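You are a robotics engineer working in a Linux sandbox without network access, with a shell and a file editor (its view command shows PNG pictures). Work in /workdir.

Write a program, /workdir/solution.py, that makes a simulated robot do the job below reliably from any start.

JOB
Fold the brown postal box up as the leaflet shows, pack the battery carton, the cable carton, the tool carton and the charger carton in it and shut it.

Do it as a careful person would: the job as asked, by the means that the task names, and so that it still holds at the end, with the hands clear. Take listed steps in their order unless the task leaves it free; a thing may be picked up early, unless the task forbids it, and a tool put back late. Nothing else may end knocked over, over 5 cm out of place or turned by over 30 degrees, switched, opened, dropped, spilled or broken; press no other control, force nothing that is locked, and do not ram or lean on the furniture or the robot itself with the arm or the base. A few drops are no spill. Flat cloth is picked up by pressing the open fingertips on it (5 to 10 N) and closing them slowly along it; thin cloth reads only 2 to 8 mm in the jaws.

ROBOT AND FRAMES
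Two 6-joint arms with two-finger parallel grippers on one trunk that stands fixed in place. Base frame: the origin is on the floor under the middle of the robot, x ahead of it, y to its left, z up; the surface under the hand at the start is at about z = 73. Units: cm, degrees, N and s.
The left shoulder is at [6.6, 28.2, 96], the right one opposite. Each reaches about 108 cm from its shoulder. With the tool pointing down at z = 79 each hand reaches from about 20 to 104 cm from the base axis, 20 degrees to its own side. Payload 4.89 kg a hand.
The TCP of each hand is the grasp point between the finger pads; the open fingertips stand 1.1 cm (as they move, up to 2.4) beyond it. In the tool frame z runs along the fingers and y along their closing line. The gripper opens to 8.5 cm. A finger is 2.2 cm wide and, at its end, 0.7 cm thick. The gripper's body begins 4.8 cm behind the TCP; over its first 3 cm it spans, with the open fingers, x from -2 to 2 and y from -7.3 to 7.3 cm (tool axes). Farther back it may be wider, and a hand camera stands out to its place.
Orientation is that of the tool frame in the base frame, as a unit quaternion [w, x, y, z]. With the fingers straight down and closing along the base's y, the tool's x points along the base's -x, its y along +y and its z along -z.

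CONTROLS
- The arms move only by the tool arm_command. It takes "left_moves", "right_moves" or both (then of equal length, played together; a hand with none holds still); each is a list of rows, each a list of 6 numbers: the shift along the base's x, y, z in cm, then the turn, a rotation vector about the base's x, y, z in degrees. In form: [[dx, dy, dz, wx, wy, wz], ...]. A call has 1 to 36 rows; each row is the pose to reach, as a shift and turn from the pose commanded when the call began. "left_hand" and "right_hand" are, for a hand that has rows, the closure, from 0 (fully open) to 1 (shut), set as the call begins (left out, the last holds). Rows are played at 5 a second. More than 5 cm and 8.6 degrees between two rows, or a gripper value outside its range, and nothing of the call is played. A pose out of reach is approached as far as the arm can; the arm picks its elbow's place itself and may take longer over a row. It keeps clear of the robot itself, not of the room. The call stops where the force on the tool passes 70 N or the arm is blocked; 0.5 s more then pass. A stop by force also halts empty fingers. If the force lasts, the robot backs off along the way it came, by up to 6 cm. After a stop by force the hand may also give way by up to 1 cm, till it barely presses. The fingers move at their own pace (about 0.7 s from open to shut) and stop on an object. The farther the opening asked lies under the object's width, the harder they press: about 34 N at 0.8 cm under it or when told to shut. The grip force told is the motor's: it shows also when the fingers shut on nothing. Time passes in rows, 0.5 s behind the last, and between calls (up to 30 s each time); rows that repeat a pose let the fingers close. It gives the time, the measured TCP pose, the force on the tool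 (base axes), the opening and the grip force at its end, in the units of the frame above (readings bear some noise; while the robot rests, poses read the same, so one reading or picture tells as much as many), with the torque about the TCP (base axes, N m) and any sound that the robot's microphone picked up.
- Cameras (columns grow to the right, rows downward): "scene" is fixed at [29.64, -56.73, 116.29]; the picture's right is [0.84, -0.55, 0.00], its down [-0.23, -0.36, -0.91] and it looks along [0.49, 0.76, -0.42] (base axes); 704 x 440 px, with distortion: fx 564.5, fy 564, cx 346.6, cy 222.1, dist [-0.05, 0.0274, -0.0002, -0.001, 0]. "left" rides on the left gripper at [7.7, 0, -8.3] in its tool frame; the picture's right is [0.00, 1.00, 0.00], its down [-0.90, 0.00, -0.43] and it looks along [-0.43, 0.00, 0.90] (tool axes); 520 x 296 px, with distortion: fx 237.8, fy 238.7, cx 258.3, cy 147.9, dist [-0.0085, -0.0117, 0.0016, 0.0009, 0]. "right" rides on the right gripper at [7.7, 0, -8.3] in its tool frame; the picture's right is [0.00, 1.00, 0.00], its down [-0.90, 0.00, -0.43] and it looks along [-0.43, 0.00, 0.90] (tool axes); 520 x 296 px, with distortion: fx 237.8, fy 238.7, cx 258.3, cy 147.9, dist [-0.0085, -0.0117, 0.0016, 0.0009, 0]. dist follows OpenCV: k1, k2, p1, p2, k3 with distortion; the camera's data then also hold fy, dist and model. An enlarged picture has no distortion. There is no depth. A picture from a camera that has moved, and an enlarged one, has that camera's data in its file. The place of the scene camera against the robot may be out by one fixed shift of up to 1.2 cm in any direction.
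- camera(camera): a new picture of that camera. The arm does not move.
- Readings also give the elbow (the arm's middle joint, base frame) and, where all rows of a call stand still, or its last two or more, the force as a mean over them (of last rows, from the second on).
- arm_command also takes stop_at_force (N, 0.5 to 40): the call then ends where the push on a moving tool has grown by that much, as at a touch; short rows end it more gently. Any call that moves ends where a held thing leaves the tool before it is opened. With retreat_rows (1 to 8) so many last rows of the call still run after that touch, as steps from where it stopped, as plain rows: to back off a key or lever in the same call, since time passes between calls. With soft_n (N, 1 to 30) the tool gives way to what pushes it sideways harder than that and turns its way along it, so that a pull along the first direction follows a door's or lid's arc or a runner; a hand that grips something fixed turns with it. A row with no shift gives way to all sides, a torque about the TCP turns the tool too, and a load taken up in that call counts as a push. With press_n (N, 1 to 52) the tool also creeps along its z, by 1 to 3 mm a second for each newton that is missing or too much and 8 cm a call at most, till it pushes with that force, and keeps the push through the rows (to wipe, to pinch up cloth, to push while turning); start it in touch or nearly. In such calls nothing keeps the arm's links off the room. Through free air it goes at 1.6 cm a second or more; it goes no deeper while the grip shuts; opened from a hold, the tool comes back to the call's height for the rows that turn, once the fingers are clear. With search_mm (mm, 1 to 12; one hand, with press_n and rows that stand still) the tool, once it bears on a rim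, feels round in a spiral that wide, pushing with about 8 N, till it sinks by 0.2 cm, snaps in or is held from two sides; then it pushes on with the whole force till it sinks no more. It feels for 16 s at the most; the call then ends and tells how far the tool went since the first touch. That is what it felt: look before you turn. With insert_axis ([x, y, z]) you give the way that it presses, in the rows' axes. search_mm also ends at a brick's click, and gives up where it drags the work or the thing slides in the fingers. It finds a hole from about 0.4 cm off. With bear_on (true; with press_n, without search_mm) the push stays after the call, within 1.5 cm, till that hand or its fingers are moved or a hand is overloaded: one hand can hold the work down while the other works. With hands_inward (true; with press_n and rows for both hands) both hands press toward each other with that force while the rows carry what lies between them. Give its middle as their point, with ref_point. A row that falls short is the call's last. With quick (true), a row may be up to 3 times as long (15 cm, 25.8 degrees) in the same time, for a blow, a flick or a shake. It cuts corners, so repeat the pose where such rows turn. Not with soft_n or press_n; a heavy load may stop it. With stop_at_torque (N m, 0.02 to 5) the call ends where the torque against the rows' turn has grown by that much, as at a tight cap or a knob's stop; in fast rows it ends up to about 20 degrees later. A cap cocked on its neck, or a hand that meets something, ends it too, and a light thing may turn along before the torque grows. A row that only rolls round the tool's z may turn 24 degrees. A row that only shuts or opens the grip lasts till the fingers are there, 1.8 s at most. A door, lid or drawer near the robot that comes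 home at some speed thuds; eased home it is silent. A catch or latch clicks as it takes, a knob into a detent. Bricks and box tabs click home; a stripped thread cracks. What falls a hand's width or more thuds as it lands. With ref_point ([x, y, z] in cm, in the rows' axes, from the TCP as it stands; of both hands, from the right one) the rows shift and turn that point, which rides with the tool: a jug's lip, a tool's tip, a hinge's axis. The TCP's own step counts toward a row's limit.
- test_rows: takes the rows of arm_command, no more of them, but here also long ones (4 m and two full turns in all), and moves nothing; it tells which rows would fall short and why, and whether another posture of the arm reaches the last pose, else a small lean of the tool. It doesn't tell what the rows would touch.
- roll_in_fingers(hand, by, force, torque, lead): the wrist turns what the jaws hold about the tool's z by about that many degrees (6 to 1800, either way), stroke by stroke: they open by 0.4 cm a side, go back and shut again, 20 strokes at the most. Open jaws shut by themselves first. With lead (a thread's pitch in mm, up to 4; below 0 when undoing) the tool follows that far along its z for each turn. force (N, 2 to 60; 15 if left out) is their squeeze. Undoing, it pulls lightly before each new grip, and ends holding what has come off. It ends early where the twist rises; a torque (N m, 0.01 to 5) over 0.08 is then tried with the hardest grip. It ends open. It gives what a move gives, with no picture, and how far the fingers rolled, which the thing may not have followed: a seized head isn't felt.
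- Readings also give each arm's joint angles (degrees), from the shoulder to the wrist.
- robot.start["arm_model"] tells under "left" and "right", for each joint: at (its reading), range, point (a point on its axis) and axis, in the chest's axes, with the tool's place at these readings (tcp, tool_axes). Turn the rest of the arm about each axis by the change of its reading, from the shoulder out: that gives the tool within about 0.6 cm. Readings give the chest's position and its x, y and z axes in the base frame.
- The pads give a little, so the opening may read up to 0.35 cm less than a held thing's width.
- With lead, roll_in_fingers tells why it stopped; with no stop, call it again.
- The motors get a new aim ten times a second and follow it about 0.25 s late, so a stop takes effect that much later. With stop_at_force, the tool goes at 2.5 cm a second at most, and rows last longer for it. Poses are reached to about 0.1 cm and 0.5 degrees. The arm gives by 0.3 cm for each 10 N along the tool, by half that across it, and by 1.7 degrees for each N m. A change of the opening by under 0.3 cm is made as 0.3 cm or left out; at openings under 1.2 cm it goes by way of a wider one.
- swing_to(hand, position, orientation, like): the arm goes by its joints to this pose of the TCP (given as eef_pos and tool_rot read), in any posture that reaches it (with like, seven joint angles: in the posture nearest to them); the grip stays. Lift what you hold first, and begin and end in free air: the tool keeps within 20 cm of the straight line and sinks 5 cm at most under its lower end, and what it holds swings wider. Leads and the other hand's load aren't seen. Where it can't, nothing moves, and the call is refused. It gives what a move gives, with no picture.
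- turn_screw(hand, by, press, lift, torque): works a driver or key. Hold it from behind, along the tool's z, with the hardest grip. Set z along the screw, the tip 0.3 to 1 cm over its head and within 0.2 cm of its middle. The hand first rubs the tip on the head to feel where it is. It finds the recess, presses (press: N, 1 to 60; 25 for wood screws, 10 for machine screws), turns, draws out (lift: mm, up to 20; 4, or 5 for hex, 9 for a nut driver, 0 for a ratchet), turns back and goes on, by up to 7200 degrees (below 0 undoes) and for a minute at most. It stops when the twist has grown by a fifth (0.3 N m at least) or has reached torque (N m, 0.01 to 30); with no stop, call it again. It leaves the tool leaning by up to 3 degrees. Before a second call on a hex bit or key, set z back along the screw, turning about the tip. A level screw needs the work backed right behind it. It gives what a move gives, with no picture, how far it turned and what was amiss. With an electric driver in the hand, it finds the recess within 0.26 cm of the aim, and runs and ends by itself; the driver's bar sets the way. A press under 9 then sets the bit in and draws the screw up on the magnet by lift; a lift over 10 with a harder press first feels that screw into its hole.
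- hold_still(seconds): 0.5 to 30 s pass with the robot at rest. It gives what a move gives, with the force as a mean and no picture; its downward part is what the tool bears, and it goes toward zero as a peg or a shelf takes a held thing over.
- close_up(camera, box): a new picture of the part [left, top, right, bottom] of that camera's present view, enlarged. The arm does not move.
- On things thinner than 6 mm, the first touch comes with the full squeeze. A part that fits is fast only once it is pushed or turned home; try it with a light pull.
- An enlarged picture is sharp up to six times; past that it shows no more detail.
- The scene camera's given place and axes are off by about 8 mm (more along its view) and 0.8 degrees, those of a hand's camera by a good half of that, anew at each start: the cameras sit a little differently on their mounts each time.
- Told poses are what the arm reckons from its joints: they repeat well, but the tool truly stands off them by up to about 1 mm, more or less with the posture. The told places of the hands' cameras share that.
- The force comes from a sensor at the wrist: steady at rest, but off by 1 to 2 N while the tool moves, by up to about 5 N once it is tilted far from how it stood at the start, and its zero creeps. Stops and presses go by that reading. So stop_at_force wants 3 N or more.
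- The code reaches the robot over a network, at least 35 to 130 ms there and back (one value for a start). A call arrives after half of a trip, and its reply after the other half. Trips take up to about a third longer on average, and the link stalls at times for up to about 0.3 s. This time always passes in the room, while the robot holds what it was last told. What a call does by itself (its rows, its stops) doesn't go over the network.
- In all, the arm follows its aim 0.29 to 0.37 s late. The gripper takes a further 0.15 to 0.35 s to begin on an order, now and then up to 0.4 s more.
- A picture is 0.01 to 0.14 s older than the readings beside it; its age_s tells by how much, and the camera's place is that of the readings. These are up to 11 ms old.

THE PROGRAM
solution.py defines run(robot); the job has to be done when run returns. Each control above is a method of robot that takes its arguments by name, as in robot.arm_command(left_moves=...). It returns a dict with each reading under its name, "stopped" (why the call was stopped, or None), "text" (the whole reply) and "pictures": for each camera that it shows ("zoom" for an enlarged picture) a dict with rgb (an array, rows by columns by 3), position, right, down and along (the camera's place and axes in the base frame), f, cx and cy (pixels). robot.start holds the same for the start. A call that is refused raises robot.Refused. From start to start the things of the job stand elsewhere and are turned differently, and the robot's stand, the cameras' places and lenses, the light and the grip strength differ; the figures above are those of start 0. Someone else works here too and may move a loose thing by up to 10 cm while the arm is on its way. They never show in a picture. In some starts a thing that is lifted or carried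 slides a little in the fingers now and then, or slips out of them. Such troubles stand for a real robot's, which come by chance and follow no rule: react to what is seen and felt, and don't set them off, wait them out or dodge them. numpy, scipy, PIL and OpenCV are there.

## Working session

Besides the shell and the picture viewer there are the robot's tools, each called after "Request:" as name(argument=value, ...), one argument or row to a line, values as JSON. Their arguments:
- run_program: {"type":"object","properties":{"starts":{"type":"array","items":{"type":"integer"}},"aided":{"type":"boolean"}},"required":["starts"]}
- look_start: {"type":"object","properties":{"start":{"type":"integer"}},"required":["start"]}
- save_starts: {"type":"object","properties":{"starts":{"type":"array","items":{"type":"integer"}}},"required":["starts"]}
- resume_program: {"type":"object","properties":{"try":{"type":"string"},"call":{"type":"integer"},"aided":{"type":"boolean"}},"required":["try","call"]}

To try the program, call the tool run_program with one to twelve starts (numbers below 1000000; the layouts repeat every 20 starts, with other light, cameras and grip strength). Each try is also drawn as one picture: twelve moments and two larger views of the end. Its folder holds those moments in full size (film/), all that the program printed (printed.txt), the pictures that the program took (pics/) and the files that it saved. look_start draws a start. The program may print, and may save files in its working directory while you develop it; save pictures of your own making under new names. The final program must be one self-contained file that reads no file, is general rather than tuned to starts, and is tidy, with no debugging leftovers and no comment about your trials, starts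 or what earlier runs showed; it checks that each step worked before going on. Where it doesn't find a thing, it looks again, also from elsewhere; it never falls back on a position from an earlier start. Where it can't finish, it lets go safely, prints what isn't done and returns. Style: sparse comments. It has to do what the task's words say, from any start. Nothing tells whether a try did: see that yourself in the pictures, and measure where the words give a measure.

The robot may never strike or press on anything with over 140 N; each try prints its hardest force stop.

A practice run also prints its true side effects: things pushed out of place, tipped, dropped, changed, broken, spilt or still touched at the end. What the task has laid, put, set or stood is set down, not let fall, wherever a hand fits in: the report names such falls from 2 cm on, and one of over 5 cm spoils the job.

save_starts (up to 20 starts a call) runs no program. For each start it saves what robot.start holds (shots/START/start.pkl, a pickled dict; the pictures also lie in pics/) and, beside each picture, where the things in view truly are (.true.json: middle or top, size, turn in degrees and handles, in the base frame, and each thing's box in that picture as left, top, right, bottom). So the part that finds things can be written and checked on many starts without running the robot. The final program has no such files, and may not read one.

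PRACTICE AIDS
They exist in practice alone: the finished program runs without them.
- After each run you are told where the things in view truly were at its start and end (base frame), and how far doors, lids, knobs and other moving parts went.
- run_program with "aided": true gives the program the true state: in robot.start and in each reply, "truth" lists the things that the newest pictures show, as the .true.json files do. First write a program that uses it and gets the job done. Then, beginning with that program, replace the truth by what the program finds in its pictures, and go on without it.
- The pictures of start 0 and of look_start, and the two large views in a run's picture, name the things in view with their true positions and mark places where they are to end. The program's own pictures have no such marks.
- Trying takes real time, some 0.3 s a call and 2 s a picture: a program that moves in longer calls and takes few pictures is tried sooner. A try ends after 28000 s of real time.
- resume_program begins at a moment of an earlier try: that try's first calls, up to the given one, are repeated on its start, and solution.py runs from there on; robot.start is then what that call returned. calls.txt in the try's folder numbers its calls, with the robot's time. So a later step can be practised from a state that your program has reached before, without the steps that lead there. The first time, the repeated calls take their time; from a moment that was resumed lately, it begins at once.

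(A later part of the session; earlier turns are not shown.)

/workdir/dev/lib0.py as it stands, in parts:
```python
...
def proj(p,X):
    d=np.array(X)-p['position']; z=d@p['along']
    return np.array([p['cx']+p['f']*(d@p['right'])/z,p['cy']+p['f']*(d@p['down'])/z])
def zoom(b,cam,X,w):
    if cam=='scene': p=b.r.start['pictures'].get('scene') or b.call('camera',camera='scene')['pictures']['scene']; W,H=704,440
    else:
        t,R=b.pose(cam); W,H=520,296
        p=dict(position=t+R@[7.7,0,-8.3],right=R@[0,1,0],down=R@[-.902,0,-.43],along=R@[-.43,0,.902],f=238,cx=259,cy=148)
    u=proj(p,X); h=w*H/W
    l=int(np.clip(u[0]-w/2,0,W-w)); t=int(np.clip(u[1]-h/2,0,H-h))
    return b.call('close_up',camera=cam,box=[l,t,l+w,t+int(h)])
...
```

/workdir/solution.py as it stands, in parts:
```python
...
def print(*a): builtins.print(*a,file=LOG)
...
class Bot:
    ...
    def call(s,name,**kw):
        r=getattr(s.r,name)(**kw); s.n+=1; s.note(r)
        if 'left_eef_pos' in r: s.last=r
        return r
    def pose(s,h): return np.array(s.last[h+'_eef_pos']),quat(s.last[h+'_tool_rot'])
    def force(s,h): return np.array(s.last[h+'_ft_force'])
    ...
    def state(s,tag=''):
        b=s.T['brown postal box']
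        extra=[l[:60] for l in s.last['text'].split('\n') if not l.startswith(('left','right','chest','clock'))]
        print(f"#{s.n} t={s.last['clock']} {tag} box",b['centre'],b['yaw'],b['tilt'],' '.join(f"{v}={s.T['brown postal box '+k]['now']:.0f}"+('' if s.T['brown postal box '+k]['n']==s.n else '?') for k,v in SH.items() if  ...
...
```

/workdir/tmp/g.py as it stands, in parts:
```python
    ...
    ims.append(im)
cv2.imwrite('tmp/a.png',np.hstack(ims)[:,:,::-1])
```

```bash
cd /workdir
cat > tmp/top.py <<'EOF'
import json,pickle,cv2,numpy as np
def proj(p,X):
    d=X-p['position']; z=d@p['along']; x=(d@p['right'])/z; y=(d@p['down'])/z
    k1,k2,p1,p2,k3=p.get('dist',np.zeros(5)); r2=x*x+y*y; g=1+k1*r2+k2*r2*r2
    xd=x*g+2*p1*x*y+p2*(r2+2*x*x); yd=y*g+p1*(r2+2*y*y)+2*p2*x*y
    return p['cx']+p['f']*xd,p['cy']+p.get('fy',p['f'])*yd,r2+(z<0)*100
S=3
y,x=np.meshgrid(np.arange(62,-62,-1/S),np.arange(105,30,-1/S))
X=np.stack([x,y,73+0*x],-1)
ims=[]
for s in range(20):
    d=pickle.load(open(f'shots/{s}/start.pkl','rb'))
    best=np.full(x.shape,50.); out=np.zeros(x.shape+(3,),np.uint8)
    for c,p in d['pictures'].items():
        u,v,r2=proj(p,X); H,W=p['rgb'].shape[:2]
        im=cv2.remap(p['rgb'],u.astype('f4'),v.astype('f4'),cv2.INTER_LINEAR)
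        sc=r2+((v>(H-2 if c=='scene' else 185))|(v<1)|(u<1)|(u>W-2)|(r2>2))*100+(c=='scene')*5
        m=sc<best; out[m]=im[m]; best[m]=sc[m]
    for k in range(40,101,10): cv2.line(out,(0,(105-k)*S),(8,(105-k)*S),(255,0,0)); cv2.line(out,(182,(105-k)*S),(190,(105-k)*S),(255,0,0))
    cv2.putText(out,str(s),(12,20),0,.7,(255,255,0),2); ims.append(out)
cv2.imwrite('tmp/a.png',np.vstack([np.hstack(ims[i:i+4]) for i in range(0,20,4)])[:,:,::-1])
EOF
python3 tmp/top.py
```

```text
(no output)
```

View /workdir/tmp/a.png

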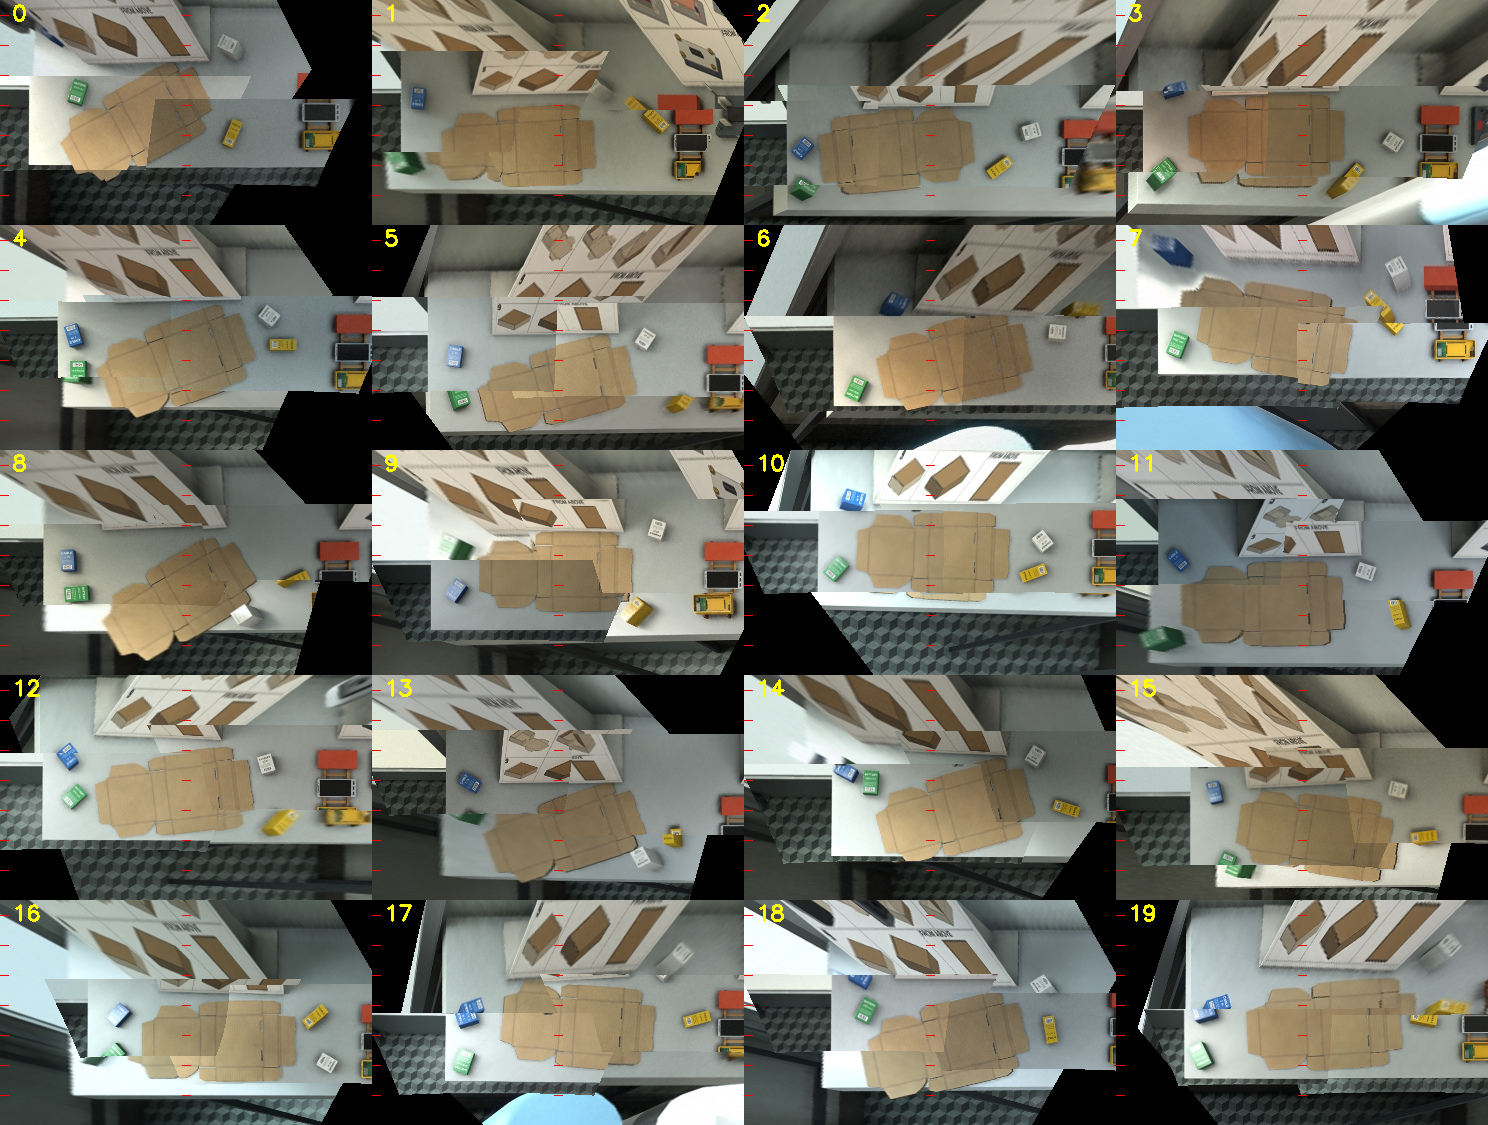

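```bash
cd /workdir && mkdir -p src && cat > src/a_core.py <<'EOF'
"""Folds the postal box, packs the four cartons and shuts the lid.

Box frame: u across the box, away from the robot; v from the front wall to the lid;
z up from the table; the origin is the middle of the bottom. Units: cm, degrees, N.
"""
import cv2
import numpy as np
from scipy.optimize import least_squares
from scipy.spatial.transform import Rotation

U, V, Z = np.eye(3)
HANDS = ("left", "right")
TABLE_Z = 73.0
CARD = 0.3
OPEN = 8.52


class Failed(Exception):
    """A step did not work and could not be put right."""


def unit(a):
    a = np.asarray(a, float)
    return a / np.linalg.norm(a)


def sin(degrees):
    return np.sin(np.radians(degrees))


def cos(degrees):
    return np.cos(np.radians(degrees))


def turn(axis, degrees):
    return Rotation.from_rotvec(np.radians(degrees) * np.asarray(axis, float)).as_matrix()


def rotvec(matrix):
    return np.degrees(Rotation.from_matrix(matrix).as_rotvec())


def tool_axes(fingers, camera_side):
    z = unit(fingers)
    x = unit(camera_side - z * np.dot(camera_side, z))
    return np.column_stack([x, np.cross(z, x), z])


def leaning(toward, degrees, camera_side=-U):
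    """Tool axes with the fingers down and the wrist leaning to a level direction."""
    return turn(np.cross(Z, unit(toward)), degrees) @ tool_axes(-Z, camera_side)


def steps(start, end, size):
    return np.linspace(start, end, int(np.ceil(abs(end - start) / size)) + 1)


def fingertip_reach(width):
    """How far the fingertips stand beyond the TCP at this opening."""
    return np.sqrt(5.75 ** 2 - (width / 2 - 0.57) ** 2) - 3.32


def tip_corners(width=0.0):
    return np.array([[x, y * (width / 2 + 0.7), fingertip_reach(width)]
                     for x in (-1.1, 1.1) for y in (-1, 1)])


def tips_at(u, v, z, axes, width=0.0):
    """Pose with the middle of the fingertips over (u, v) and their lowest point at z."""
    corners = tip_corners(width) @ axes.T
    middle = corners.mean(0)
    return np.array([u - middle[0], v - middle[1], z - corners[:, 2].min()]), axes


def shifted(pose, by):
    return pose[0] + by, pose[1]


def at_height(pose, z):
    return np.array([pose[0][0], pose[0][1], z]), pose[1]


class Panel:
    """A panel of the flat blank; `out` points from its crease to its free edge."""

    def __init__(self, parent, crease, out, outline):
        self.parent = parent
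        self.crease = np.array([*crease, CARD / 2])
        self.out = np.asarray(out, float)
        self.outline = np.array([[u, v, CARD / 2] for u, v in outline])


def both_halves(half):
    return half + [(-u, v) for u, v in reversed(half)]


def blank_panels():
    panels = {
        "bottom": Panel(None, (0, 0), V, both_halves([(8.65, -8.16), (8.65, 8.16)])),
        "front wall": Panel("bottom", (0, -8.16), -V, both_halves([(8.7, -8.16), (8.7, -13.07)])),
        "wall top": Panel("front wall", (0, -13.07), -V, both_halves([(8.35, -13.07), (8.35, -13.76)])),
        "inner wall": Panel("wall top", (0, -13.76), -V, both_halves(
            [(8.35, -13.76), (8.0, -18.33), (6.5, -18.33), (6.2, -18.58), (3.3, -18.58), (3.0, -18.33)])),
        "back wall": Panel("bottom", (0, 8.16), V, both_halves([(8.7, 8.16), (8.7, 13.06)])),
        "lid": Panel("back wall", (0, 13.06), V, both_halves([(8.19, 13.06), (8.19, 28.35)])),
        "flap": Panel("lid", (0, 28.35), V, both_halves([(7.7, 28.35), (6.6, 32.4)])),
    }
    for name, s in (("near", -1), ("far", 1)):
        def add(part, parent, crease, out, outline):
            panels[f"{name} {part}"] = Panel(parent, (s * crease[0], crease[1]), out,
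                                             [(s * u, v) for u, v in outline])
        add("side", "bottom", (8.65, 0), s * U, [(8.65, -7.82), (13.55, -7.82), (13.55, 7.82), (8.65, 7.82)])
        add("front ear", f"{name} side", (8.65, -7.82), -V,
            [(8.95, -7.82), (13.3, -7.82), (13.3, -12.0), (12.2, -13.7), (8.95, -13.7)])
        add("back ear", f"{name} side", (8.65, 7.82), V,
            [(8.95, 7.82), (13.3, 7.82), (13.3, 11.5), (12.3, 13.35), (8.95, 13.35)])
        add("wing", "lid", (8.19, 0), s * U,
            [(8.19, 13.65), (9.2, 13.9), (10.7, 15.2), (11.7, 16.8), (12.25, 18.1), (12.25, 26.05), (8.19, 27.65)])
    return panels


PANELS = blank_panels()


def panel_frames(angles):
    """For each panel (R, t), taking its flat points to where they are with these folds."""
    frames = {}
    for name, panel in PANELS.items():
        rot, shift = frames.get(panel.parent, (np.eye(3), np.zeros(3)))
        fold = turn(np.cross(panel.out, Z), angles.get(name, 0.0))
        frames[name] = rot @ fold, shift + rot @ (panel.crease - fold @ panel.crease)
    return frames


class Crease:
    """The arc of one panel, with the panels that carry it folded by `angles`."""

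    def __init__(self, name, angles=None):
        panel = PANELS[name]
        rot, shift = panel_frames(angles or {})[panel.parent]
        self.origin, self.out, self.up = rot @ panel.crease + shift, rot @ panel.out, rot @ Z

    def along(self, angle):
        return cos(angle) * self.out + sin(angle) * self.up

    def normal(self, angle):
        return self.along(angle + 90)

    def outside(self, angle, radius):
        return self.origin + radius * self.along(angle) - CARD / 2 * self.normal(angle)


class BoxFrame:
    """Where the box lies. `side` is 1 with the lid to the robot's left, -1 to its right."""

    def __init__(self, x, y, yaw, side, z=TABLE_Z):
        self.origin, self.yaw, self.side = np.array([x, y, z], float), yaw, side
        self.axes = turn(Z, yaw) @ np.diag([1, side, 1])

    def to_world(self, points):
        return np.asarray(points) @ self.axes.T + self.origin

    def to_box(self, points):
        return (np.asarray(points) - self.origin) @ self.axes

    def world_pose(self, pose):
        return self.to_world(pose[0]), self.axes @ pose[1] @ np.diag([1, self.side, 1])

    def box_pose(self, pose):
        return self.to_box(pose[0]), self.axes.T @ pose[1] @ np.diag([1, self.side, 1])


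class Arms:
    """Plays lists of absolute poses (position, axes) and keeps the newest readings."""

    def __init__(self, robot):
        self.robot = robot
        self.reading = robot.start
        self.aim = {hand: self.pose(hand) for hand in HANDS}
        self.heard = ""

    def pose(self, hand):
        w, x, y, z = self.reading[f"{hand}_tool_rot"]
        return np.array(self.reading[f"{hand}_eef_pos"]), Rotation.from_quat([x, y, z, w]).as_matrix()

    def force(self, hand):
        return np.array(self.reading.get(f"{hand}_mean force", self.reading[f"{hand}_ft_force"]))

    def width(self, hand):
        return self.reading[f"{hand}_grip_width"]

    def _rows(self, paths, step, rest):
        rows = {hand: [] for hand in paths}
        last = {hand: self.aim[hand] for hand in paths}
        for i in range(max(map(len, paths.values()))):
            goals = {hand: path[min(i, len(path) - 1)] for hand, path in paths.items()}
            legs = {hand: (goal[0] - last[hand][0], rotvec(goal[1] @ last[hand][1].T))
                    for hand, goal in goals.items()}
            count = int(max(max(np.linalg.norm(shift) / step, np.linalg.norm(spin) / 8.3)
                            for shift, spin in legs.values())) + 1
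            for hand, (shift, spin) in legs.items():
                rows[hand] += [(last[hand][0] + shift * k / count, turn(spin, k / count) @ last[hand][1])
                               for k in range(1, count + 1)]
            last = goals
        return {hand: poses + poses[-1:] * rest for hand, poses in rows.items()}

    def move(self, paths, widths=None, step=4.5, rest=0):
        """Both paths advance waypoint by waypoint; `rest` rows stand still at the end."""
        rows = self._rows(paths, step, rest)
        grips = {f"{hand}_hand": float(np.clip(1 - width / OPEN, 0, 1)) for hand, width in (widths or {}).items()}
        for first in range(0, max(map(len, rows.values())), 36):
            part = {hand: poses[first:first + 36] for hand, poses in rows.items()}
            moves = {f"{hand}_moves": [np.r_[p - self.aim[hand][0], rotvec(axes @ self.aim[hand][1].T)].tolist()
                                       for p, axes in poses] for hand, poses in part.items()}
            self.reading = self.robot.arm_command(**moves, **grips)
            self.heard += str(self.reading.get("sound", ""))
            if self.reading["stopped"]:
                self.aim = {hand: self.pose(hand) for hand in HANDS}
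                raise Failed(f"a move was stopped: {self.reading['stopped']}")
            self.aim.update({hand: poses[-1] for hand, poses in part.items()})
EOF
cat > src/d_fold.py <<'EOF'


CLEAR = 11.0
SIDE, WING, FLAP, FRONT, BACK = 4.9, 4.06, 4.05, 10.17, 24.24
UPRIGHT = {"near side": 90, "far side": 90}


class Folder:
    """The folding moves. `front` and `rear` are the hands at those ends of the blank."""

    def __init__(self, arms, box):
        self.arms, self.box = arms, box
        self.rear, self.front = HANDS if box.side > 0 else HANDS[::-1]
        self.held = {}

    def aim(self, hand):
        return self.box.box_pose(self.arms.aim[hand])

    def force(self, hand):
        return self.arms.force(hand) @ self.box.axes

    def move(self, paths, widths=None, **how):
        self.arms.move({hand: [self.box.world_pose(pose) for pose in path] for hand, path in paths.items()},
                       widths, **how)

    def travel(self, goals, widths=None, height=CLEAR):
        """Up, across and down to each goal."""
        paths = {}
        for hand, goal in goals.items():
            here = self.aim(hand)
            paths[hand] = [at_height(here, max(height, here[0][2])), at_height(goal, max(height, goal[0][2])), goal]
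        self.move(paths, widths)

    def pressing(self, hand, pose, newtons):
        """The aim at which the arm's give makes it press straight down on a touch pose."""
        shoulder = self.box.to_box([6.0, 42.0 if hand == "left" else -42.0, 0])
        outward = unit((pose[0] - shoulder) * [1, 1, 0])
        return shifted(pose, -newtons * (0.033 * Z + 0.0095 * outward))

    @staticmethod
    def hold_pose(v, end, width, lean=30):
        return tips_at(0, v, CARD, leaning(end * V, lean, -end * V), width)

    def hold(self, hand, pose, newtons=40):
        self.move({hand: [shifted(pose, 0.2 * Z), pose, self.pressing(hand, pose, newtons)]}, step=0.8, rest=1)
        self.held[hand] = pose

    def let_go(self, hand):
        pose = self.held.pop(hand)
        self.move({hand: [pose, shifted(pose, 1.0 * Z)]}, step=0.8)

    @staticmethod
    def edge_pose(crease, point, axes):
        """Pose with the shut fingertips' leading lower edge at a point."""
        lead = np.sign(axes[:, 0] @ -crease.out) * 1.1
        return point - axes @ [lead, 0, fingertip_reach(0)], axes

    def pry(self, hand, name, length, offset, camera_side, overlap, angle):
        """Lifts a flat panel by pressing on its cut edge and following the arc."""
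        crease, axes = Crease(name), tool_axes(-Z, camera_side)

        def at(a, inward):
            return self.edge_pose(crease, crease.outside(a, length - inward) + offset, axes)

        self.travel({hand: shifted(at(0, -0.5), 0.8 * Z)}, {hand: 0})
        self.move({hand: [at(0, -0.4), at(0, -0.4), at(0, 0), at(0, overlap), at(0, overlap)]
                   + [at(a, overlap * (1 - 0.3 * a / angle)) for a in steps(0, angle, 25 / length)]}, step=0.7)
        self.log("pried")
        self.move({hand: [at(0.7 * angle, 0.3 * overlap), at(0.45 * angle, 0), at(0.3 * angle, -0.6)]}, step=0.8)

    def push_pose(self, crease, length, offset, axes, angle, drop=1.0):
        """The flank of the shut fingers on a panel's outside, their tips `drop` past its edge."""
        normal = crease.normal(angle)
        if axes[:, 2] @ normal < 0:
            point = crease.outside(angle, length) + drop * axes[:, 2]
        else:
            point = crease.outside(angle, length - drop) - 0.7 * abs(axes[:, 1] @ normal) * normal
        return self.edge_pose(crease, point + offset, axes)

    def overbend(self, hand, name, length, offset, camera_side, start, angle):
        crease = Crease(name)
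        axes = leaning(crease.out, 15, camera_side)
        arc = [self.push_pose(crease, length, offset, axes, a) for a in steps(start, angle, 9)]
        back = [self.push_pose(crease, length, offset, axes, a) for a in steps(angle, angle - 65, 16)]
        self.move({hand: [shifted(arc[0], 0.8 * crease.out)] + arc + arc[-1:] * 2}, step=2.5)
        self.log("bent")
        self.move({hand: back})

    def fold_ear(self, hand, name, angle):
        crease = Crease(name, UPRIGHT)

        def at(a):
            axes = leaning(-crease.normal(max(a, 12)), 8, -crease.normal(max(a, 12)))
            point = crease.outside(a, 4.2) + 1.4 * Z
            return point - axes @ [-1.1, 0, fingertip_reach(0)], axes

        self.travel({hand: at(-22)}, {hand: 0})
        self.move({hand: [at(a) for a in steps(-14, angle, 8)]}, rest=2)
        self.log("ear bent")
        self.move({hand: [at(a) for a in steps(angle, 78, 8)]})

    def roll_front(self):
        hand, crease = self.front, Crease("front wall")
        self.pry(hand, "front wall", FRONT, 0 * U, -V, 0.35, 30)
        axes = tool_axes(-Z, -U)
        width = 6.0

        def inner_tip(v, z, w=width):
            return tips_at(0, v - w / 2, z, axes, w)

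        lean = leaning(-V, 20, -V)
        arc = [self.push_pose(crease, FRONT, 0 * U, lean, a, 1.0 + a / 60) for a in steps(11, 90, 7)]
        self.move({hand: [shifted(arc[0], -V)] + arc + arc[-1:]}, step=2.5)
        self.log("front up")
        self.move({hand: arc[-1:3:-2]})
        start = crease.outside(35, 8.8)
        self.move({hand: [inner_tip(start[1] - 3.5, start[2])]}, {hand: width})
        path = [inner_tip(p[1] - 1.6, p[2]) for p in (crease.outside(a, 8.8) for a in steps(45, 90, 9))]
        path += [inner_tip(-8.16 + 4.0 * sin(a) - 0.15 * cos(a) - 0.7 * min(1, (100 - a) / 30), 5.06 + 4.0 * cos(a) + 0.15 * sin(a))
                 for a in steps(10, 90, 10)]
        self.move({hand: path})
        self.log("top over")
        for a, w in ((20, 6.0), (35, 4.6), (50, 3.5), (65, 2.6), (78, 1.8), (90, 1.0), (90, 0.5)):
            self.move({hand: [inner_tip(-7.46 + 3.7 * cos(a) + 0.15 * sin(a) - max(0, 1 - w) / 2, 5.06 - 3.7 * sin(a) + 0.15 * cos(a), w)]},
                      {hand: w}, step=0.6)
            self.log(f"inner {a}")
        self.move({hand: [inner_tip(-6.3, 1.5, 3.0)]}, {hand: 3.0}, rest=2)
        self.log("released")
EOF
cat > dev/aid.py <<'EOF'

import builtins, pickle, time
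LOG=open("log.txt","w",buffering=1)
def dbg(*a): builtins.print(*a,file=LOG)
np.set_printoptions(precision=2,suppress=True,linewidth=200)
SH={'left side':'Ls','right side':'Rs','left front ear':'LFe','right front ear':'RFe','left back ear':'LBe','right back ear':'RBe','front wall':'F','wall top':'T','inner wall':'I','back wall':'B','lid':'Lid','left lid wing':'Lw','right lid wing':'Rw','lid flap':'Fl'}
class Spy:
    def __init__(s,robot):
        s._r=robot; s.start=robot.start; s.Refused=robot.Refused; s.n=0; s.T={}; s.last=robot.start; s.note(robot.start); s.prev={}; s.rec=[]; s.sounds=[]
        global SPY; SPY=s
    def note(s,r):
        t=r.get('truth',[]); t=t.get('things',[]) if isinstance(t,dict) else t
        for x in t: s.T[x['name']]=x; x['n']=s.n
    def __getattr__(s,name):
        def f(**kw):
            r=getattr(s._r,name)(**kw); s.n+=1; s.note(r)
            if 'left_eef_pos' in r: s.last=r
            if name=='arm_command': s.sounds+=[f'#{s.n} '+l[:110] for l in r['text'].split('\n') if not l.startswith(('left','right','chest','clock','stops so'))]
            with open('rec.pkl','ab') as fh: pickle.dump((s.n,name,kw,r),fh)
            return r
        return f
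    def state(s,tag=''):
        b=s.T.get('brown postal box')
        a={v:round(s.T['brown postal box '+k]['now']) for k,v in SH.items() if 'brown postal box '+k in s.T}
        ch=' '.join(f'{k}={v}' for k,v in a.items() if abs(v-s.prev.get(k,0))>1)
        s.prev.update({k:v for k,v in a.items() if abs(v-s.prev.get(k,0))>1})
        L=s.last
        dbg(f"#{s.n} t={L['clock']:.0f} {tag}:",*((b['centre'],b['yaw'],b['tilt']) if b else ()),ch,'L',L['left_ft_force'],L['left_grip_width'],'R',L['right_ft_force'],L['right_grip_width'],*s.sounds); s.sounds=[]
    def box(s):
        b=s.T['brown postal box']; c=np.array(b['centre'][:2]); yaw=b['yaw']
        side=1 if abs(yaw)<90 else -1
        names={'left':'near','right':'far'}
        ang={}; piv={}
        for k in SH:
            t=s.T.get('brown postal box '+k)
            if t is None: continue
            n=k.replace('left','near').replace('right','far').replace('lid wing','wing').replace('lid flap','flap')
            ang[n]=t['now']
            if t['n']==b['n'] and not k.startswith(('left','right')) or t['n']==b['n'] and k.endswith('side'): piv[n]=t['pivot']
        fr=panel_frames(ang)
        A=np.array([[0,0]]+[(fr[n][0]@PANELS[n].crease+fr[n][1])[:2] for n in piv]); Bm=np.array([c]+[piv[n][:2] for n in piv])
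        r=least_squares(lambda p:np.r_[(A@turn(Z,p[2])[:2,:2].T+p[:2]-Bm).ravel(),(p[2]-yaw)*.1],[*c,yaw]).x
        return BoxFrame(r[0],r[1],(r[2]+90)%180-90,side)
Folder.log=lambda self,tag='': SPY.state(tag)
EOF
cat > dev/t1.py <<'EOF'
def run(robot):
    robot=Spy(robot); arms=Arms(robot); f=Folder(arms,robot.box())
    def relocate():
        robot.camera(camera='scene'); old=f.box; f.box=robot.box()
        f.held={h:f.box.box_pose(old.world_pose(p)) for h,p in f.held.items()}
    hp=f.hold_pose(3.5,1,3.5)
    f.travel({f.rear:shifted(hp,Z),f.front:tips_at(-12,-10,10,tool_axes(-Z,-U))},{f.rear:3.5,f.front:0})
    f.hold(f.rear,hp,12); f.log('hold')
    hp2=shifted(hp,-5.5*U)
    f.move({f.rear:[f.pressing(f.rear,hp2,12)]},step=1); f.log('drag'); f.held[f.rear]=hp2
    f.let_go(f.rear); relocate()
    f.hold(f.rear,hp); f.log('hold')
    for n in ('near side','far side'):
        f.pry(f.front,n,SIDE,0*V,-U,0.6,48); f.log('rest')
        f.overbend(f.front,n,SIDE,-5.5*V,-U,21,141); f.log('rest')
    relocate()
    for n in ('near front ear','far front ear'):
        f.fold_ear(f.front,n,141); f.log('rest')
    hf=f.hold_pose(-12,-1,3.5); hf=tips_at(0,-11.5,CARD,leaning(-V,20,-V),5)
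    f.travel({f.front:shifted(hf,Z)},{f.front:5}); f.hold(f.front,hf,20); f.let_go(f.rear); f.log('swap')
    f.travel({f.rear:tips_at(0,10,9,tool_axes(-Z,-U))})
    for n in ('near back ear','far back ear'):
        f.fold_ear(f.rear,n,146); f.log('rest')
    f.let_go(f.front); relocate()
    f.travel({f.rear:tips_at(0,10,9,tool_axes(-Z,-U)),f.front:tips_at(0,-20,6,tool_axes(-Z,-V))})
    f.travel({f.rear:shifted(hp,Z)},{f.rear:3.5}); f.hold(f.rear,hp); f.log('hold')
    f.roll_front()
    f.travel({f.front:tips_at(0,-14,14,tool_axes(-Z,-U))}); robot.camera(camera=f.front); f.log('end')
EOF
cat > dev/fake.py <<'EOF'
"""kinematic dry run: clearance between hands/arms, table and leaflet; joint ranges"""
import sys,pickle,json,numpy as np,importlib.util,os
from scipy.spatial.transform import Rotation as Rot
from scipy.spatial import cKDTree
def boxpts(c,h,R=np.eye(3),s=.6):
    g=[np.linspace(-a,a,max(2,int(2*a/s)+2)) for a in h]
    P=np.stack(np.meshgrid(*g),-1).reshape(-1,3); P=P[(np.abs(np.abs(P)-h)<1e-6).any(1)]
    return P@R.T+c
def link(a,b,hx,r):
    a=np.array([0,*a]);b=np.array([0,*b]);d=b-a;L=np.linalg.norm(d);d/=L
    return boxpts((a+b)/2,np.array([hx,r,L/2+r*.8]),np.column_stack([[1,0,0],np.cross(d,[1,0,0]),d]))
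_c={}
def hand(w):
    w=round(w,1)
    if w in _c: return _c[w]
    tip=np.sqrt(5.75**2-(w/2-.57)**2)-3.32; yf=w/2+.75; zf=tip-4.45
    th=np.arctan2(yf-1.32,zf+7.75)-np.arctan2(3.7,4.4)
    dy,dz=3.15*np.cos(th)-.41*np.sin(th),-3.15*np.sin(th)-.41*np.cos(th)
    H=[boxpts([0,w/2+.35,tip-1.875],np.array([1.1,.35,1.875])),link((w/2+.95,tip-.9),(w/2+2.6,tip-5.1),.9,.35),link((w/2+2.55,tip-5.1),(3.06+dy,-8.35+dz),1.35,.55),link((yf,zf),(1.32,-7.75),1.95,.6)]
    H=np.vstack(H); H=np.vstack([H,H*[1,-1,1]])
    a=np.linspace(0,6.28,40)
    cyl=np.array([[r*np.cos(t),r*np.sin(t),z] for z,r in [(z,3.3) for z in np.arange(-6.3,-9,-.7)]+[(z,4.1) for z in np.arange(-9,-30.5,-.7)] for t in a])
    _c[w]=np.vstack([H,cyl,boxpts([8.1,0,-10],np.array([2.1,2.2,1.8])),boxpts([5,0,-11.5],np.array([1.5,1,.8])),boxpts([-4.5,0,-10.3],np.array([1.1,1.7,2.4]))]); return _c[w]
def fk(m,q):
    R=np.eye(3);t=np.zeros(3);pts=[];axs=[]
    for p,a,d in zip(m['point'],m['axis'],np.array(q)-m['at']):
        p=np.array(p);a=np.array(a); pts.append(R@p+t); axs.append(R@a)
        Q=Rot.from_rotvec(np.radians(d)*a).as_matrix(); t=t+R@(p-Q@p); R=R@Q
    o=np.array([0,0,96.])
    return R@m['tcp']+t+o,R@np.array(m['tool_axes']).T,np.array(pts)+o,np.array(axs)
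def ik(m,q,p,R):
    q=np.array(q,float)
    for i in range(20):
        t,Q,pts,axs=fk(m,q); e=np.r_[p-t,30*Rot.from_matrix(R@Q.T).as_rotvec()]
        if np.linalg.norm(e)<.02: break
        J=np.vstack([np.cross(axs,t-pts).T,30*axs.T]); q+=np.degrees(np.linalg.solve(J.T@J+.5*np.eye(7),J.T@e))
    return q,np.linalg.norm(e),pts
class Fake:
    class Refused(Exception): pass
    def __init__(s,n,leaf=None):
        s.start=pickle.load(open(f'/workdir/shots/{n}/start.pkl','rb')); T={}
        for c in ('scene','left','right'):
            for t in json.load(open(f'/workdir/shots/{n}/pics/000_{c}.true.json'))['things']: T[t['name']]=t
        s.start['truth']=list(T.values()); s.m=s.start['arm_model']; s.q={h:s.m[h]['at'] for h in s.m}
        s.p={h:(np.array(s.start[h+'_eef_pos']),np.diag([-1.,1,-1])) for h in s.m}; s.w={h:8.52 for h in s.m}; s.t=0; s.n=0
        s.leaf=T['brown postal box']['centre'][0]+20.5; s.lines=[]
    def reply(s):
        r=dict(s.start); r['clock']=s.t; r['text']=''
        for h in s.m:
            x,y,z,w=Rot.from_matrix(s.p[h][1]).as_quat(); r[h+'_eef_pos']=list(s.p[h][0]); r[h+'_tool_rot']=[w,x,y,z]; r[h+'_grip_width']=s.w[h]; r[h+'_joint angles']=list(s.q[h])
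        return r
    def camera(s,**k): return s.reply()
    close_up=hold_still=camera
    def arm_command(s,**k):
        s.n+=1; p0=dict(s.p); N=max(len(k.get(h+'_moves',[])) for h in s.m); assert N<=36
        for h in s.m:
            if h+'_hand' in k: s.w[h]=8.52*(1-k[h+'_hand'])
        hh=lf=aa=99; bad=set()
        for i in range(N):
            C={};A={}
            for h in s.m:
                if h+'_moves' in k:
                    r=np.array(k[h+'_moves'][i]); new=(p0[h][0]+r[:3],Rot.from_rotvec(np.radians(r[3:])).as_matrix()@p0[h][1])
                    assert np.linalg.norm(new[0]-s.p[h][0])<=5 and np.degrees(Rot.from_matrix(new[1]@s.p[h][1].T).magnitude())<=8.6
                    s.p[h]=new
                s.q[h],e,pts=ik(s.m[h],s.q[h],*s.p[h]); rg=np.array(s.m[h]['range'])
                if e>.1: bad.add(h+' reach')
                for j in (0,1,3,4,5,6):
                    if not rg[j,0]+5<=s.q[h][j]<=rg[j,1]-5: bad.add(f'{h} j{j}')
                C[h]=hand(s.w[h])@s.p[h][1].T+s.p[h][0]
                w3=s.p[h][0]-24.2*s.p[h][1][:,2]
                A[h]=np.vstack([np.linspace(a,b,8) for a,b in ((pts[3],pts[4]),(pts[4],pts[5]),(pts[5],w3))])
                X=C[h][C[h][:,2]<100]
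                if len(X): lf=min(lf,((s.leaf+(X[:,2]-73)*.55-X[:,0])*.87).min())
            hh=min(hh,cKDTree(C['left']).query(C['right'][::2],distance_upper_bound=9)[0].min())
            aa=min(aa,cKDTree(A['left']).query(A['right'])[0].min()-10)
        s.t+=N*.2+.7
        if hh<3 or lf<2 or aa<3 or bad: print(f'call {s.n} t={s.t:.0f} hands {hh:.1f} arms {aa:.1f} leaflet {lf:.1f}',*bad)
        return s.reply()
if __name__=='__main__':
    os.chdir('/workdir/tmp')
    sp=importlib.util.spec_from_file_location('sol','/workdir/solution.py'); m=importlib.util.module_from_spec(sp); sp.loader.exec_module(m)
    r=Fake(int(sys.argv[1])); m.run(r); print('calls',r.n,'time',r.t)
EOF
cat src/a_core.py src/d_fold.py dev/aid.py dev/t1.py > solution.py; time python3 dev/fake.py 11
```

```text
call 11 t=29 hands 0.1 arms 12.6 leaflet 4.1
call 12 t=33 hands 0.8 arms 12.0 leaflet 3.8
call 13 t=35 hands 1.2 arms 12.4 leaflet 4.4
call 17 t=49 hands 2.6 arms 15.3 leaflet 15.4
call 18 t=52 hands 2.6 arms 15.3 leaflet 15.4
call 20 t=61 hands 2.7 arms 15.3 leaflet 3.0
call 21 t=63 hands 2.7 arms 15.3 leaflet 12.5
call 42 t=125 hands 1.0 arms 15.9 leaflet 15.4
call 43 t=126 hands 0.4 arms 15.1 leaflet 15.4
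call 44 t=127 hands 0.4 arms 14.6 leaflet 15.4
call 45 t=128 hands 1.5 arms 14.5 leaflet 15.4
call 46 t=129 hands 2.4 arms 14.7 leaflet 15.4
call 50 t=133 hands 2.9 arms 15.4 leaflet 15.4
call 51 t=135 hands 1.6 arms 16.4 leaflet 15.4
calls 51 time 134.90000000000003
real	0m2.372s
user	0m2.197s
sys	0m0.230s
```

```bash
cd /workdir && sed -i 's/def hold_pose(v, end, width, lean=30)/def hold_pose(v, end, width, lean=25)/; s/leaning(end \* V, lean, -end \* V)/leaning(end * V, lean, end * V)/' src/d_fold.py && cat src/a_core.py src/d_fold.py dev/aid.py dev/t1.py > solution.py; python3 dev/fake.py 11
```

```text
call 11 t=29 hands 2.0 arms 10.5 leaflet 4.1
call 12 t=33 hands 2.5 arms 10.0 leaflet 3.8
call 13 t=35 hands 2.6 arms 10.4 leaflet 4.4
calls 51 time 134.90000000000003
```

Request:
run_program(
  starts=[11],
  aided=true,
)

```text
start 11: the program crashed; ended at 72 s after 26 calls; force stops 0; side effects: kit box front is still touched; picture: runs/011_start11/film.png
truly, at the start (base frame, cm): brown postal box middle [54.1, 4.7, 73.1], turned 1.0 degrees; battery carton middle [42.0, 40.5, 73.8], turned 22.0 degrees; brown postal box inside top [54.1, 4.9, 73.3], turned 1.0 degrees; cable carton middle [68.2, 41.0, 74.0], turned -48.0 degrees; tool carton middle [50.7, -32.8, 73.9], turned 105.0 degrees; charger carton middle [64.1, -21.8, 74.2], turned 162.0 degrees; brown postal box right lid wing middle [63.8, 25.9, 73.1], turned to 0.0 degrees (shut 90.0, open 0.0); brown postal box inner wall middle [54.4, -11.5, 73.1], turned to 0.0 degrees (shut 90.0, open 0.0); brown postal box right front ear middle [65.4, -5.9, 73.1], turned to -0.0 degrees (shut 90.0, open 0.0); brown postal box wall top middle [54.3, -8.7, 73.1], turned to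 -0.0 degrees (shut 90.0, open 0.0); postal box leaflet middle [79.0, 0.7, 86.3], turned -89.0 degrees; brown postal box front wall middle [54.3, -5.9, 73.1], turned to -0.0 degrees (shut 90.0, open 0.0); brown postal box lid flap middle [53.6, 35.0, 73.1], turned to 0.0 degrees (shut 90.0, open 0.0); brown postal box right back ear middle [65.0, 15.4, 73.1], turned to 0.0 degrees (shut 90.0, open 0.0); brown postal box lid middle [53.7, 25.4, 73.1], turned to 0.0 degrees (shut 90.0, open 0.0); red pressure pad middle [61.5, -49.5, 74.3], turned -90.0 degrees
truly, at the end (base frame, cm): brown postal box middle [50.1, 5.0, 73.2], turned -2.0 degrees; battery carton middle [42.0, 40.5, 73.8], turned 22.0 degrees; brown postal box inside top [50.2, 5.2, 73.3], turned -2.0 degrees; cable carton middle [68.2, 41.0, 74.0], turned -48.0 degrees; tool carton middle [50.7, -32.8, 73.9], turned 105.0 degrees; charger carton middle [64.1, -21.8, 74.2], turned 162.0 degrees; brown postal box wall top middle [49.6, -8.4, 73.2], turned to 0.6 degrees (shut 90.0, open 0.0); brown postal box front wall middle [49.7, -5.6, 73.2], turned to -0.1 degrees (shut 90.0, open 0.0); brown postal box inner wall middle [49.5, -11.2, 73.2], turned to 0.0 degrees (shut 90.0, open 0.0); brown postal box back wall middle [50.6, 15.6, 73.2], turned to 0.2 degrees (shut 90.0, open 0.0); brown postal box right front ear middle [60.4, -6.2, 74.6], turned to -1.5 degrees (shut 90.0, open 0.0); brown postal box right side middle [60.7, 4.6, 74.7], turned to 37.8 degrees (shut 90.0, open 0.0); brown postal box left front ear middle [38.6, -5.3, 73.4], turned to -0.0 degrees (shut 90.0, open 0.0); brown postal box right back ear middle [61.1, 15.1, 74.6], turned to -0.4 degrees (shut 90.0, open 0.0);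 brown postal box left side middle [39.1, 5.4, 73.4], turned to 5.9 degrees (shut 90.0, open 0.0); brown postal box left back ear middle [39.5, 16.0, 73.4], turned to 0.1 degrees (shut 90.0, open 0.0)
truly, parts that move: brown postal box right lid wing turns from 90 (shut) to 0 (open) degrees: 0 at the start, 0 to 0 on the way, 0 at the end; brown postal box inner wall turns from 90 (shut) to 0 (open) degrees: 0 at the start, 0 to 0 on the way, 0 at the end; brown postal box right front ear turns from 90 (shut) to 0 (open) degrees: -0 at the start, -1.6 to -0 on the way, -1.5 at the end; brown postal box wall top turns from 90 (shut) to 0 (open) degrees: -0 at the start, -0 to 0.6 on the way, 0.6 at the end; brown postal box front wall turns from 90 (shut) to 0 (open) degrees: -0 at the start, -0.1 to 0.9 on the way, -0.1 at the end; brown postal box lid flap turns from 90 (shut) to 0 (open) degrees: 0 at the start, 0 to 0 on the way, 0 at the end; brown postal box right back ear turns from 90 (shut) to 0 (open) degrees: 0 at the start, -0.4 to 0.2 on the way, -0.4 at the end; brown postal box lid turns from 90 (shut) to 0 (open) degrees: 0 at the start, -0.3 to 0 on the way, -0.2 at the end
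Traceback (most recent call last):
  File "solution.py", line 412, in run
    f.travel({f.front:shifted(hf,Z)},{f.front:5}); f.hold(f.front,hf,20); f.let_go(f.rear); f.log('swap')
                                                                          ~~~~~~~~^^^^^^^^
  File "solution.py", line 270, in let_go
    self.move({hand: [pose, shifted(pose, 1.0 * Z)]}, step=0.8)
    ~~~~~~~~~^^^^^^^^^^^^^^^^^^^^^^^^^^^^^^^^^^^^^^^^^^^^^^^^^^
  File "solution.py", line 243, in move
    self.arms.move({hand: [self.box.world_pose(pose) for pose in path] for hand, path in paths.items()},
    ~~~~~~~~~~~~~~^^^^^^^^^^^^^^^^^^^^^^^^^^^^^^^^^^^^^^^^^^^^^^^^^^^^^^^^^^^^^^^^^^^^^^^^^^^^^^^^^^^^^^
  File "solution.py", line 219, in move
    raise Failed(f"a move was stopped: {self.reading['stopped']}")
<run_path>.Failed: a move was stopped: stopped in row 4 (left hand): the held thing left the tool; the commanded pose is now the measured one
```

```bash
cd /workdir; for d in $(ls -d runs/* | tail -1); do cat $d/log.txt; done
```

```text
#2 t=6 hold: [54.1, 4.7, 73.1] 1.0 0  L [0.4, -1.8, 6.9] 3.52 R [0.5, -0.3, 0.0] 0.0
#3 t=9 drag: [50.8, 4.7, 73.1] 1.0 0  L [3.3, 0.9, 7.4] 3.52 R [0.4, -0.2, 0.0] 0.0
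#6 t=12 hold: [50.8, 4.6, 73.1] 1.0 0  L [1.0, -8.0, 28.4] 3.6 R [0.1, -0.4, 0.1] 0.0
#8 t=18 pried: [50.9, 4.7, 73.1] 1.0 0 Ls=6 L [2.0, -5.3, 29.2] 3.64 R [0.0, 0.1, -0.5] 0.0
#9 t=21 rest: [50.9, 4.7, 73.1] 1.0 0  L [1.7, -5.2, 29.3] 3.64 R [0.3, 0.0, 0.0] 0.0
#10 t=25 bent: [50.9, 4.7, 73.1] 1.0 0  L [2.0, -4.9, 29.0] 3.64 R [-0.7, 0.8, 1.0] 0.0
#11 t=27 rest: [50.9, 4.7, 73.1] 1.0 0  L [1.9, -4.7, 29.1] 3.64 R [0.1, 0.4, 0.2] 0.0
#13 t=34 pried: [50.6, 4.8, 73.1] 1.0 0 Rs=8 L [-2.6, -2.1, 30.3] 3.64 R [0.2, -0.3, -0.4] 0.0
#14 t=36 rest: [50.6, 4.8, 73.1] 1.0 0  L [-2.5, -2.2, 30.7] 3.64 R [0.1, -0.2, -0.1] 0.0
#15 t=41 bent: [50.5, 4.8, 73.1] 0.0 0 Rs=134 L [-2.8, -2.2, 30.5] 3.64 R [2.0, -1.7, 3.7] 0.0
#16 t=43 rest: [50.5, 4.8, 73.1] 0.0 0 Rs=72 L [-3.0, -2.0, 30.7] 3.64 R [0.3, -1.1, -0.5] 0.0
#19 t=52 ear bent: [50.5, 4.8, 73.1] 0.0 0 Rs=70 L [-2.4, -2.0, 30.5] 3.64 R [0.4, -0.6, -0.3] 0.0
#20 t=54 rest: [50.5, 4.8, 73.1] 0.0 0  L [-2.3, -1.9, 30.5] 3.64 R [0.2, 0.6, 0.1] 0.0
#22 t=63 ear bent: [50.1, 5.0, 73.1] -2.0 0 Rs=38 RFe=-2 L [-4.6, 4.9, 32.3] 3.68 R [-0.2, 0.1, 0.1] 0.0
#23 t=66 rest: [50.1, 5.0, 73.1] -2.0 0  L [-4.0, 4.8, 31.8] 3.68 R [-0.2, 0.3, 0.3] 0.0
```

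```bash
cd /workdir && cat > dev/t2.py <<'EOF'
def run(robot):
    robot=Spy(robot); arms=Arms(robot); f=Folder(arms,robot.box())
    data=[]
    def rec(h,tag): data.append((h,tag,arms.aim[h],arms.pose(h),arms.force(h),arms.reading[h+'_moment'],arms.reading[h+'_joint angles']))
    for h,hp,w in ((f.rear,f.hold_pose(3.5,1,3.5),3.5),(f.front,tips_at(0,-16,CARD,tool_axes(-Z,-U)),0)):
        f.travel({h:shifted(hp,Z)},{h:w})
        for d in ((0,0,.4),(0,0,.1),(0,0,-.1),(0,0,-.5),(0,0,-1),(-.3,0,-1),(-.6,0,-1),(-.3,.3,-1),(-.3,-.3,-1),(-.4,0,-1.5),(-1,0,-1.5),(-1.5,0,-1.5),(-2.5,0,-1.5),(-3.5,0,-1.5)):
            f.move({h:[shifted(hp,np.array(d))]},rest=3,step=.4); rec(h,d); f.log(d)
        try: f.move({h:[shifted(hp,np.array([-2,0,3]))]},{h:w+.5})
        except Failed as e: dbg(e)
        f.log()
    pickle.dump((robot.start['arm_model'],data),open('out.pkl','wb'))
EOF
cat src/a_core.py src/d_fold.py dev/aid.py dev/t2.py > solution.py
```

```text
(no output)
```

Request:
run_program(
  starts=[10],
  aided=true,
)

```text
start 10: the program ran to its end; ended at 61 s after 32 calls; force stops 0; side effects: none; picture: runs/012_start10/film.png
truly, at the start (base frame, cm): brown postal box middle [71.2, -7.6, 73.1], turned -2.0 degrees; battery carton middle [65.5, 31.5, 73.8], turned -132.0 degrees; brown postal box inside top [71.2, -7.4, 73.3], turned -2.0 degrees; cable carton middle [88.0, 25.9, 74.0], turned 167.0 degrees; tool carton middle [64.3, -34.4, 73.9], turned 21.0 degrees; charger carton middle [74.3, -37.2, 74.2], turned 129.0 degrees; brown postal box lid flap middle [72.0, 22.8, 73.1], turned to 0.0 degrees (shut 90.0, open 0.0); brown postal box lid middle [71.8, 13.1, 73.1], turned to 0.0 degrees (shut 90.0, open 0.0); brown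 postal box left lid wing middle [61.7, 13.7, 73.1], turned to 0.0 degrees (shut 90.0, open 0.0); brown postal box right lid wing middle [81.9, 13.2, 73.1], turned to 0.0 degrees (shut 90.0, open 0.0); brown postal box inner wall middle [70.7, -23.7, 73.1], turned to 0.0 degrees (shut 90.0, open 0.0); brown postal box wall top middle [70.8, -21.0, 73.1], turned to -0.0 degrees (shut 90.0, open 0.0); brown postal box back wall middle [71.5, 3.0, 73.1], turned to -0.0 degrees (shut 90.0, open 0.0); brown postal box front wall middle [70.9, -18.2, 73.1], turned to -0.0 degrees (shut 90.0, open 0.0); brown postal box left back ear middle [60.4, 3.3, 73.1], turned to 0.0 degrees (shut 90.0, open 0.0); brown postal box left front ear middle [59.8, -18.0, 73.1], turned to -0.0 degrees (shut 90.0, open 0.0)
truly, at the end (base frame, cm): brown postal box middle [66.1, -7.4, 73.2], turned -3.0 degrees; battery carton middle [65.5, 31.5, 73.8], turned -132.0 degrees; brown postal box inside top [66.1, -7.2, 73.3], turned -3.0 degrees; cable carton middle [88.0, 25.9, 74.0], turned 167.0 degrees; tool carton middle [64.3, -34.4, 73.9], turned 21.0 degrees; charger carton middle [74.3, -37.2, 74.2], turned 129.0 degrees; brown postal box inner wall middle [65.2, -23.5, 73.2], turned to 0.2 degrees (shut 90.0, open 0.0); brown postal box wall top middle [65.4, -20.8, 73.2], turned to -0.3 degrees (shut 90.0, open 0.0); brown postal box front wall middle [65.5, -18.0, 73.2], turned to -0.0 degrees (shut 90.0, open 0.0); brown postal box back wall middle [66.7, 3.2, 73.1], turned to 0.0 degrees (shut 90.0, open 0.0); brown postal box right front ear middle [76.6, -18.7, 73.2], turned to 0.4 degrees (shut 90.0, open 0.0); brown postal box right side middle [77.2, -8.0, 73.2], turned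 to 0.7 degrees (shut 90.0, open 0.0); brown postal box right back ear middle [77.7, 2.6, 73.2], turned to 0.5 degrees (shut 90.0, open 0.0); brown postal box left side middle [55.0, -6.8, 73.2], turned to 0.4 degrees (shut 90.0, open 0.0); brown postal box left back ear middle [55.6, 3.8, 73.2], turned to 0.6 degrees (shut 90.0, open 0.0); brown postal box left front ear middle [54.4, -17.5, 73.2], turned to 0.4 degrees (shut 90.0, open 0.0)
truly, parts that move: brown postal box lid flap turns from 90 (shut) to 0 (open) degrees: 0 at the start, 0 to 0 on the way, 0 at the end; brown postal box lid turns from 90 (shut) to 0 (open) degrees: 0 at the start, -0.2 to 0 on the way, -0 at the end; brown postal box left lid wing turns from 90 (shut) to 0 (open) degrees: 0 at the start, 0 to 0 on the way, -0 at the end; brown postal box right lid wing turns from 90 (shut) to 0 (open) degrees: 0 at the start, 0 to 0 on the way, 0 at the end; brown postal box inner wall turns from 90 (shut) to 0 (open) degrees: 0 at the start, 0 to 0.5 on the way, 0.2 at the end; brown postal box wall top turns from 90 (shut) to 0 (open) degrees: -0 at the start, -0.4 to -0 on the way, -0.3 at the end; brown postal box back wall turns from 90 (shut) to 0 (open) degrees: -0 at the start, -0 to 0.2 on the way, 0 at the end; brown postal box front wall turns from 90 (shut) to 0 (open) degrees: -0 at the start, -0.1 to 0.5 on the way, -0 at the end
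```

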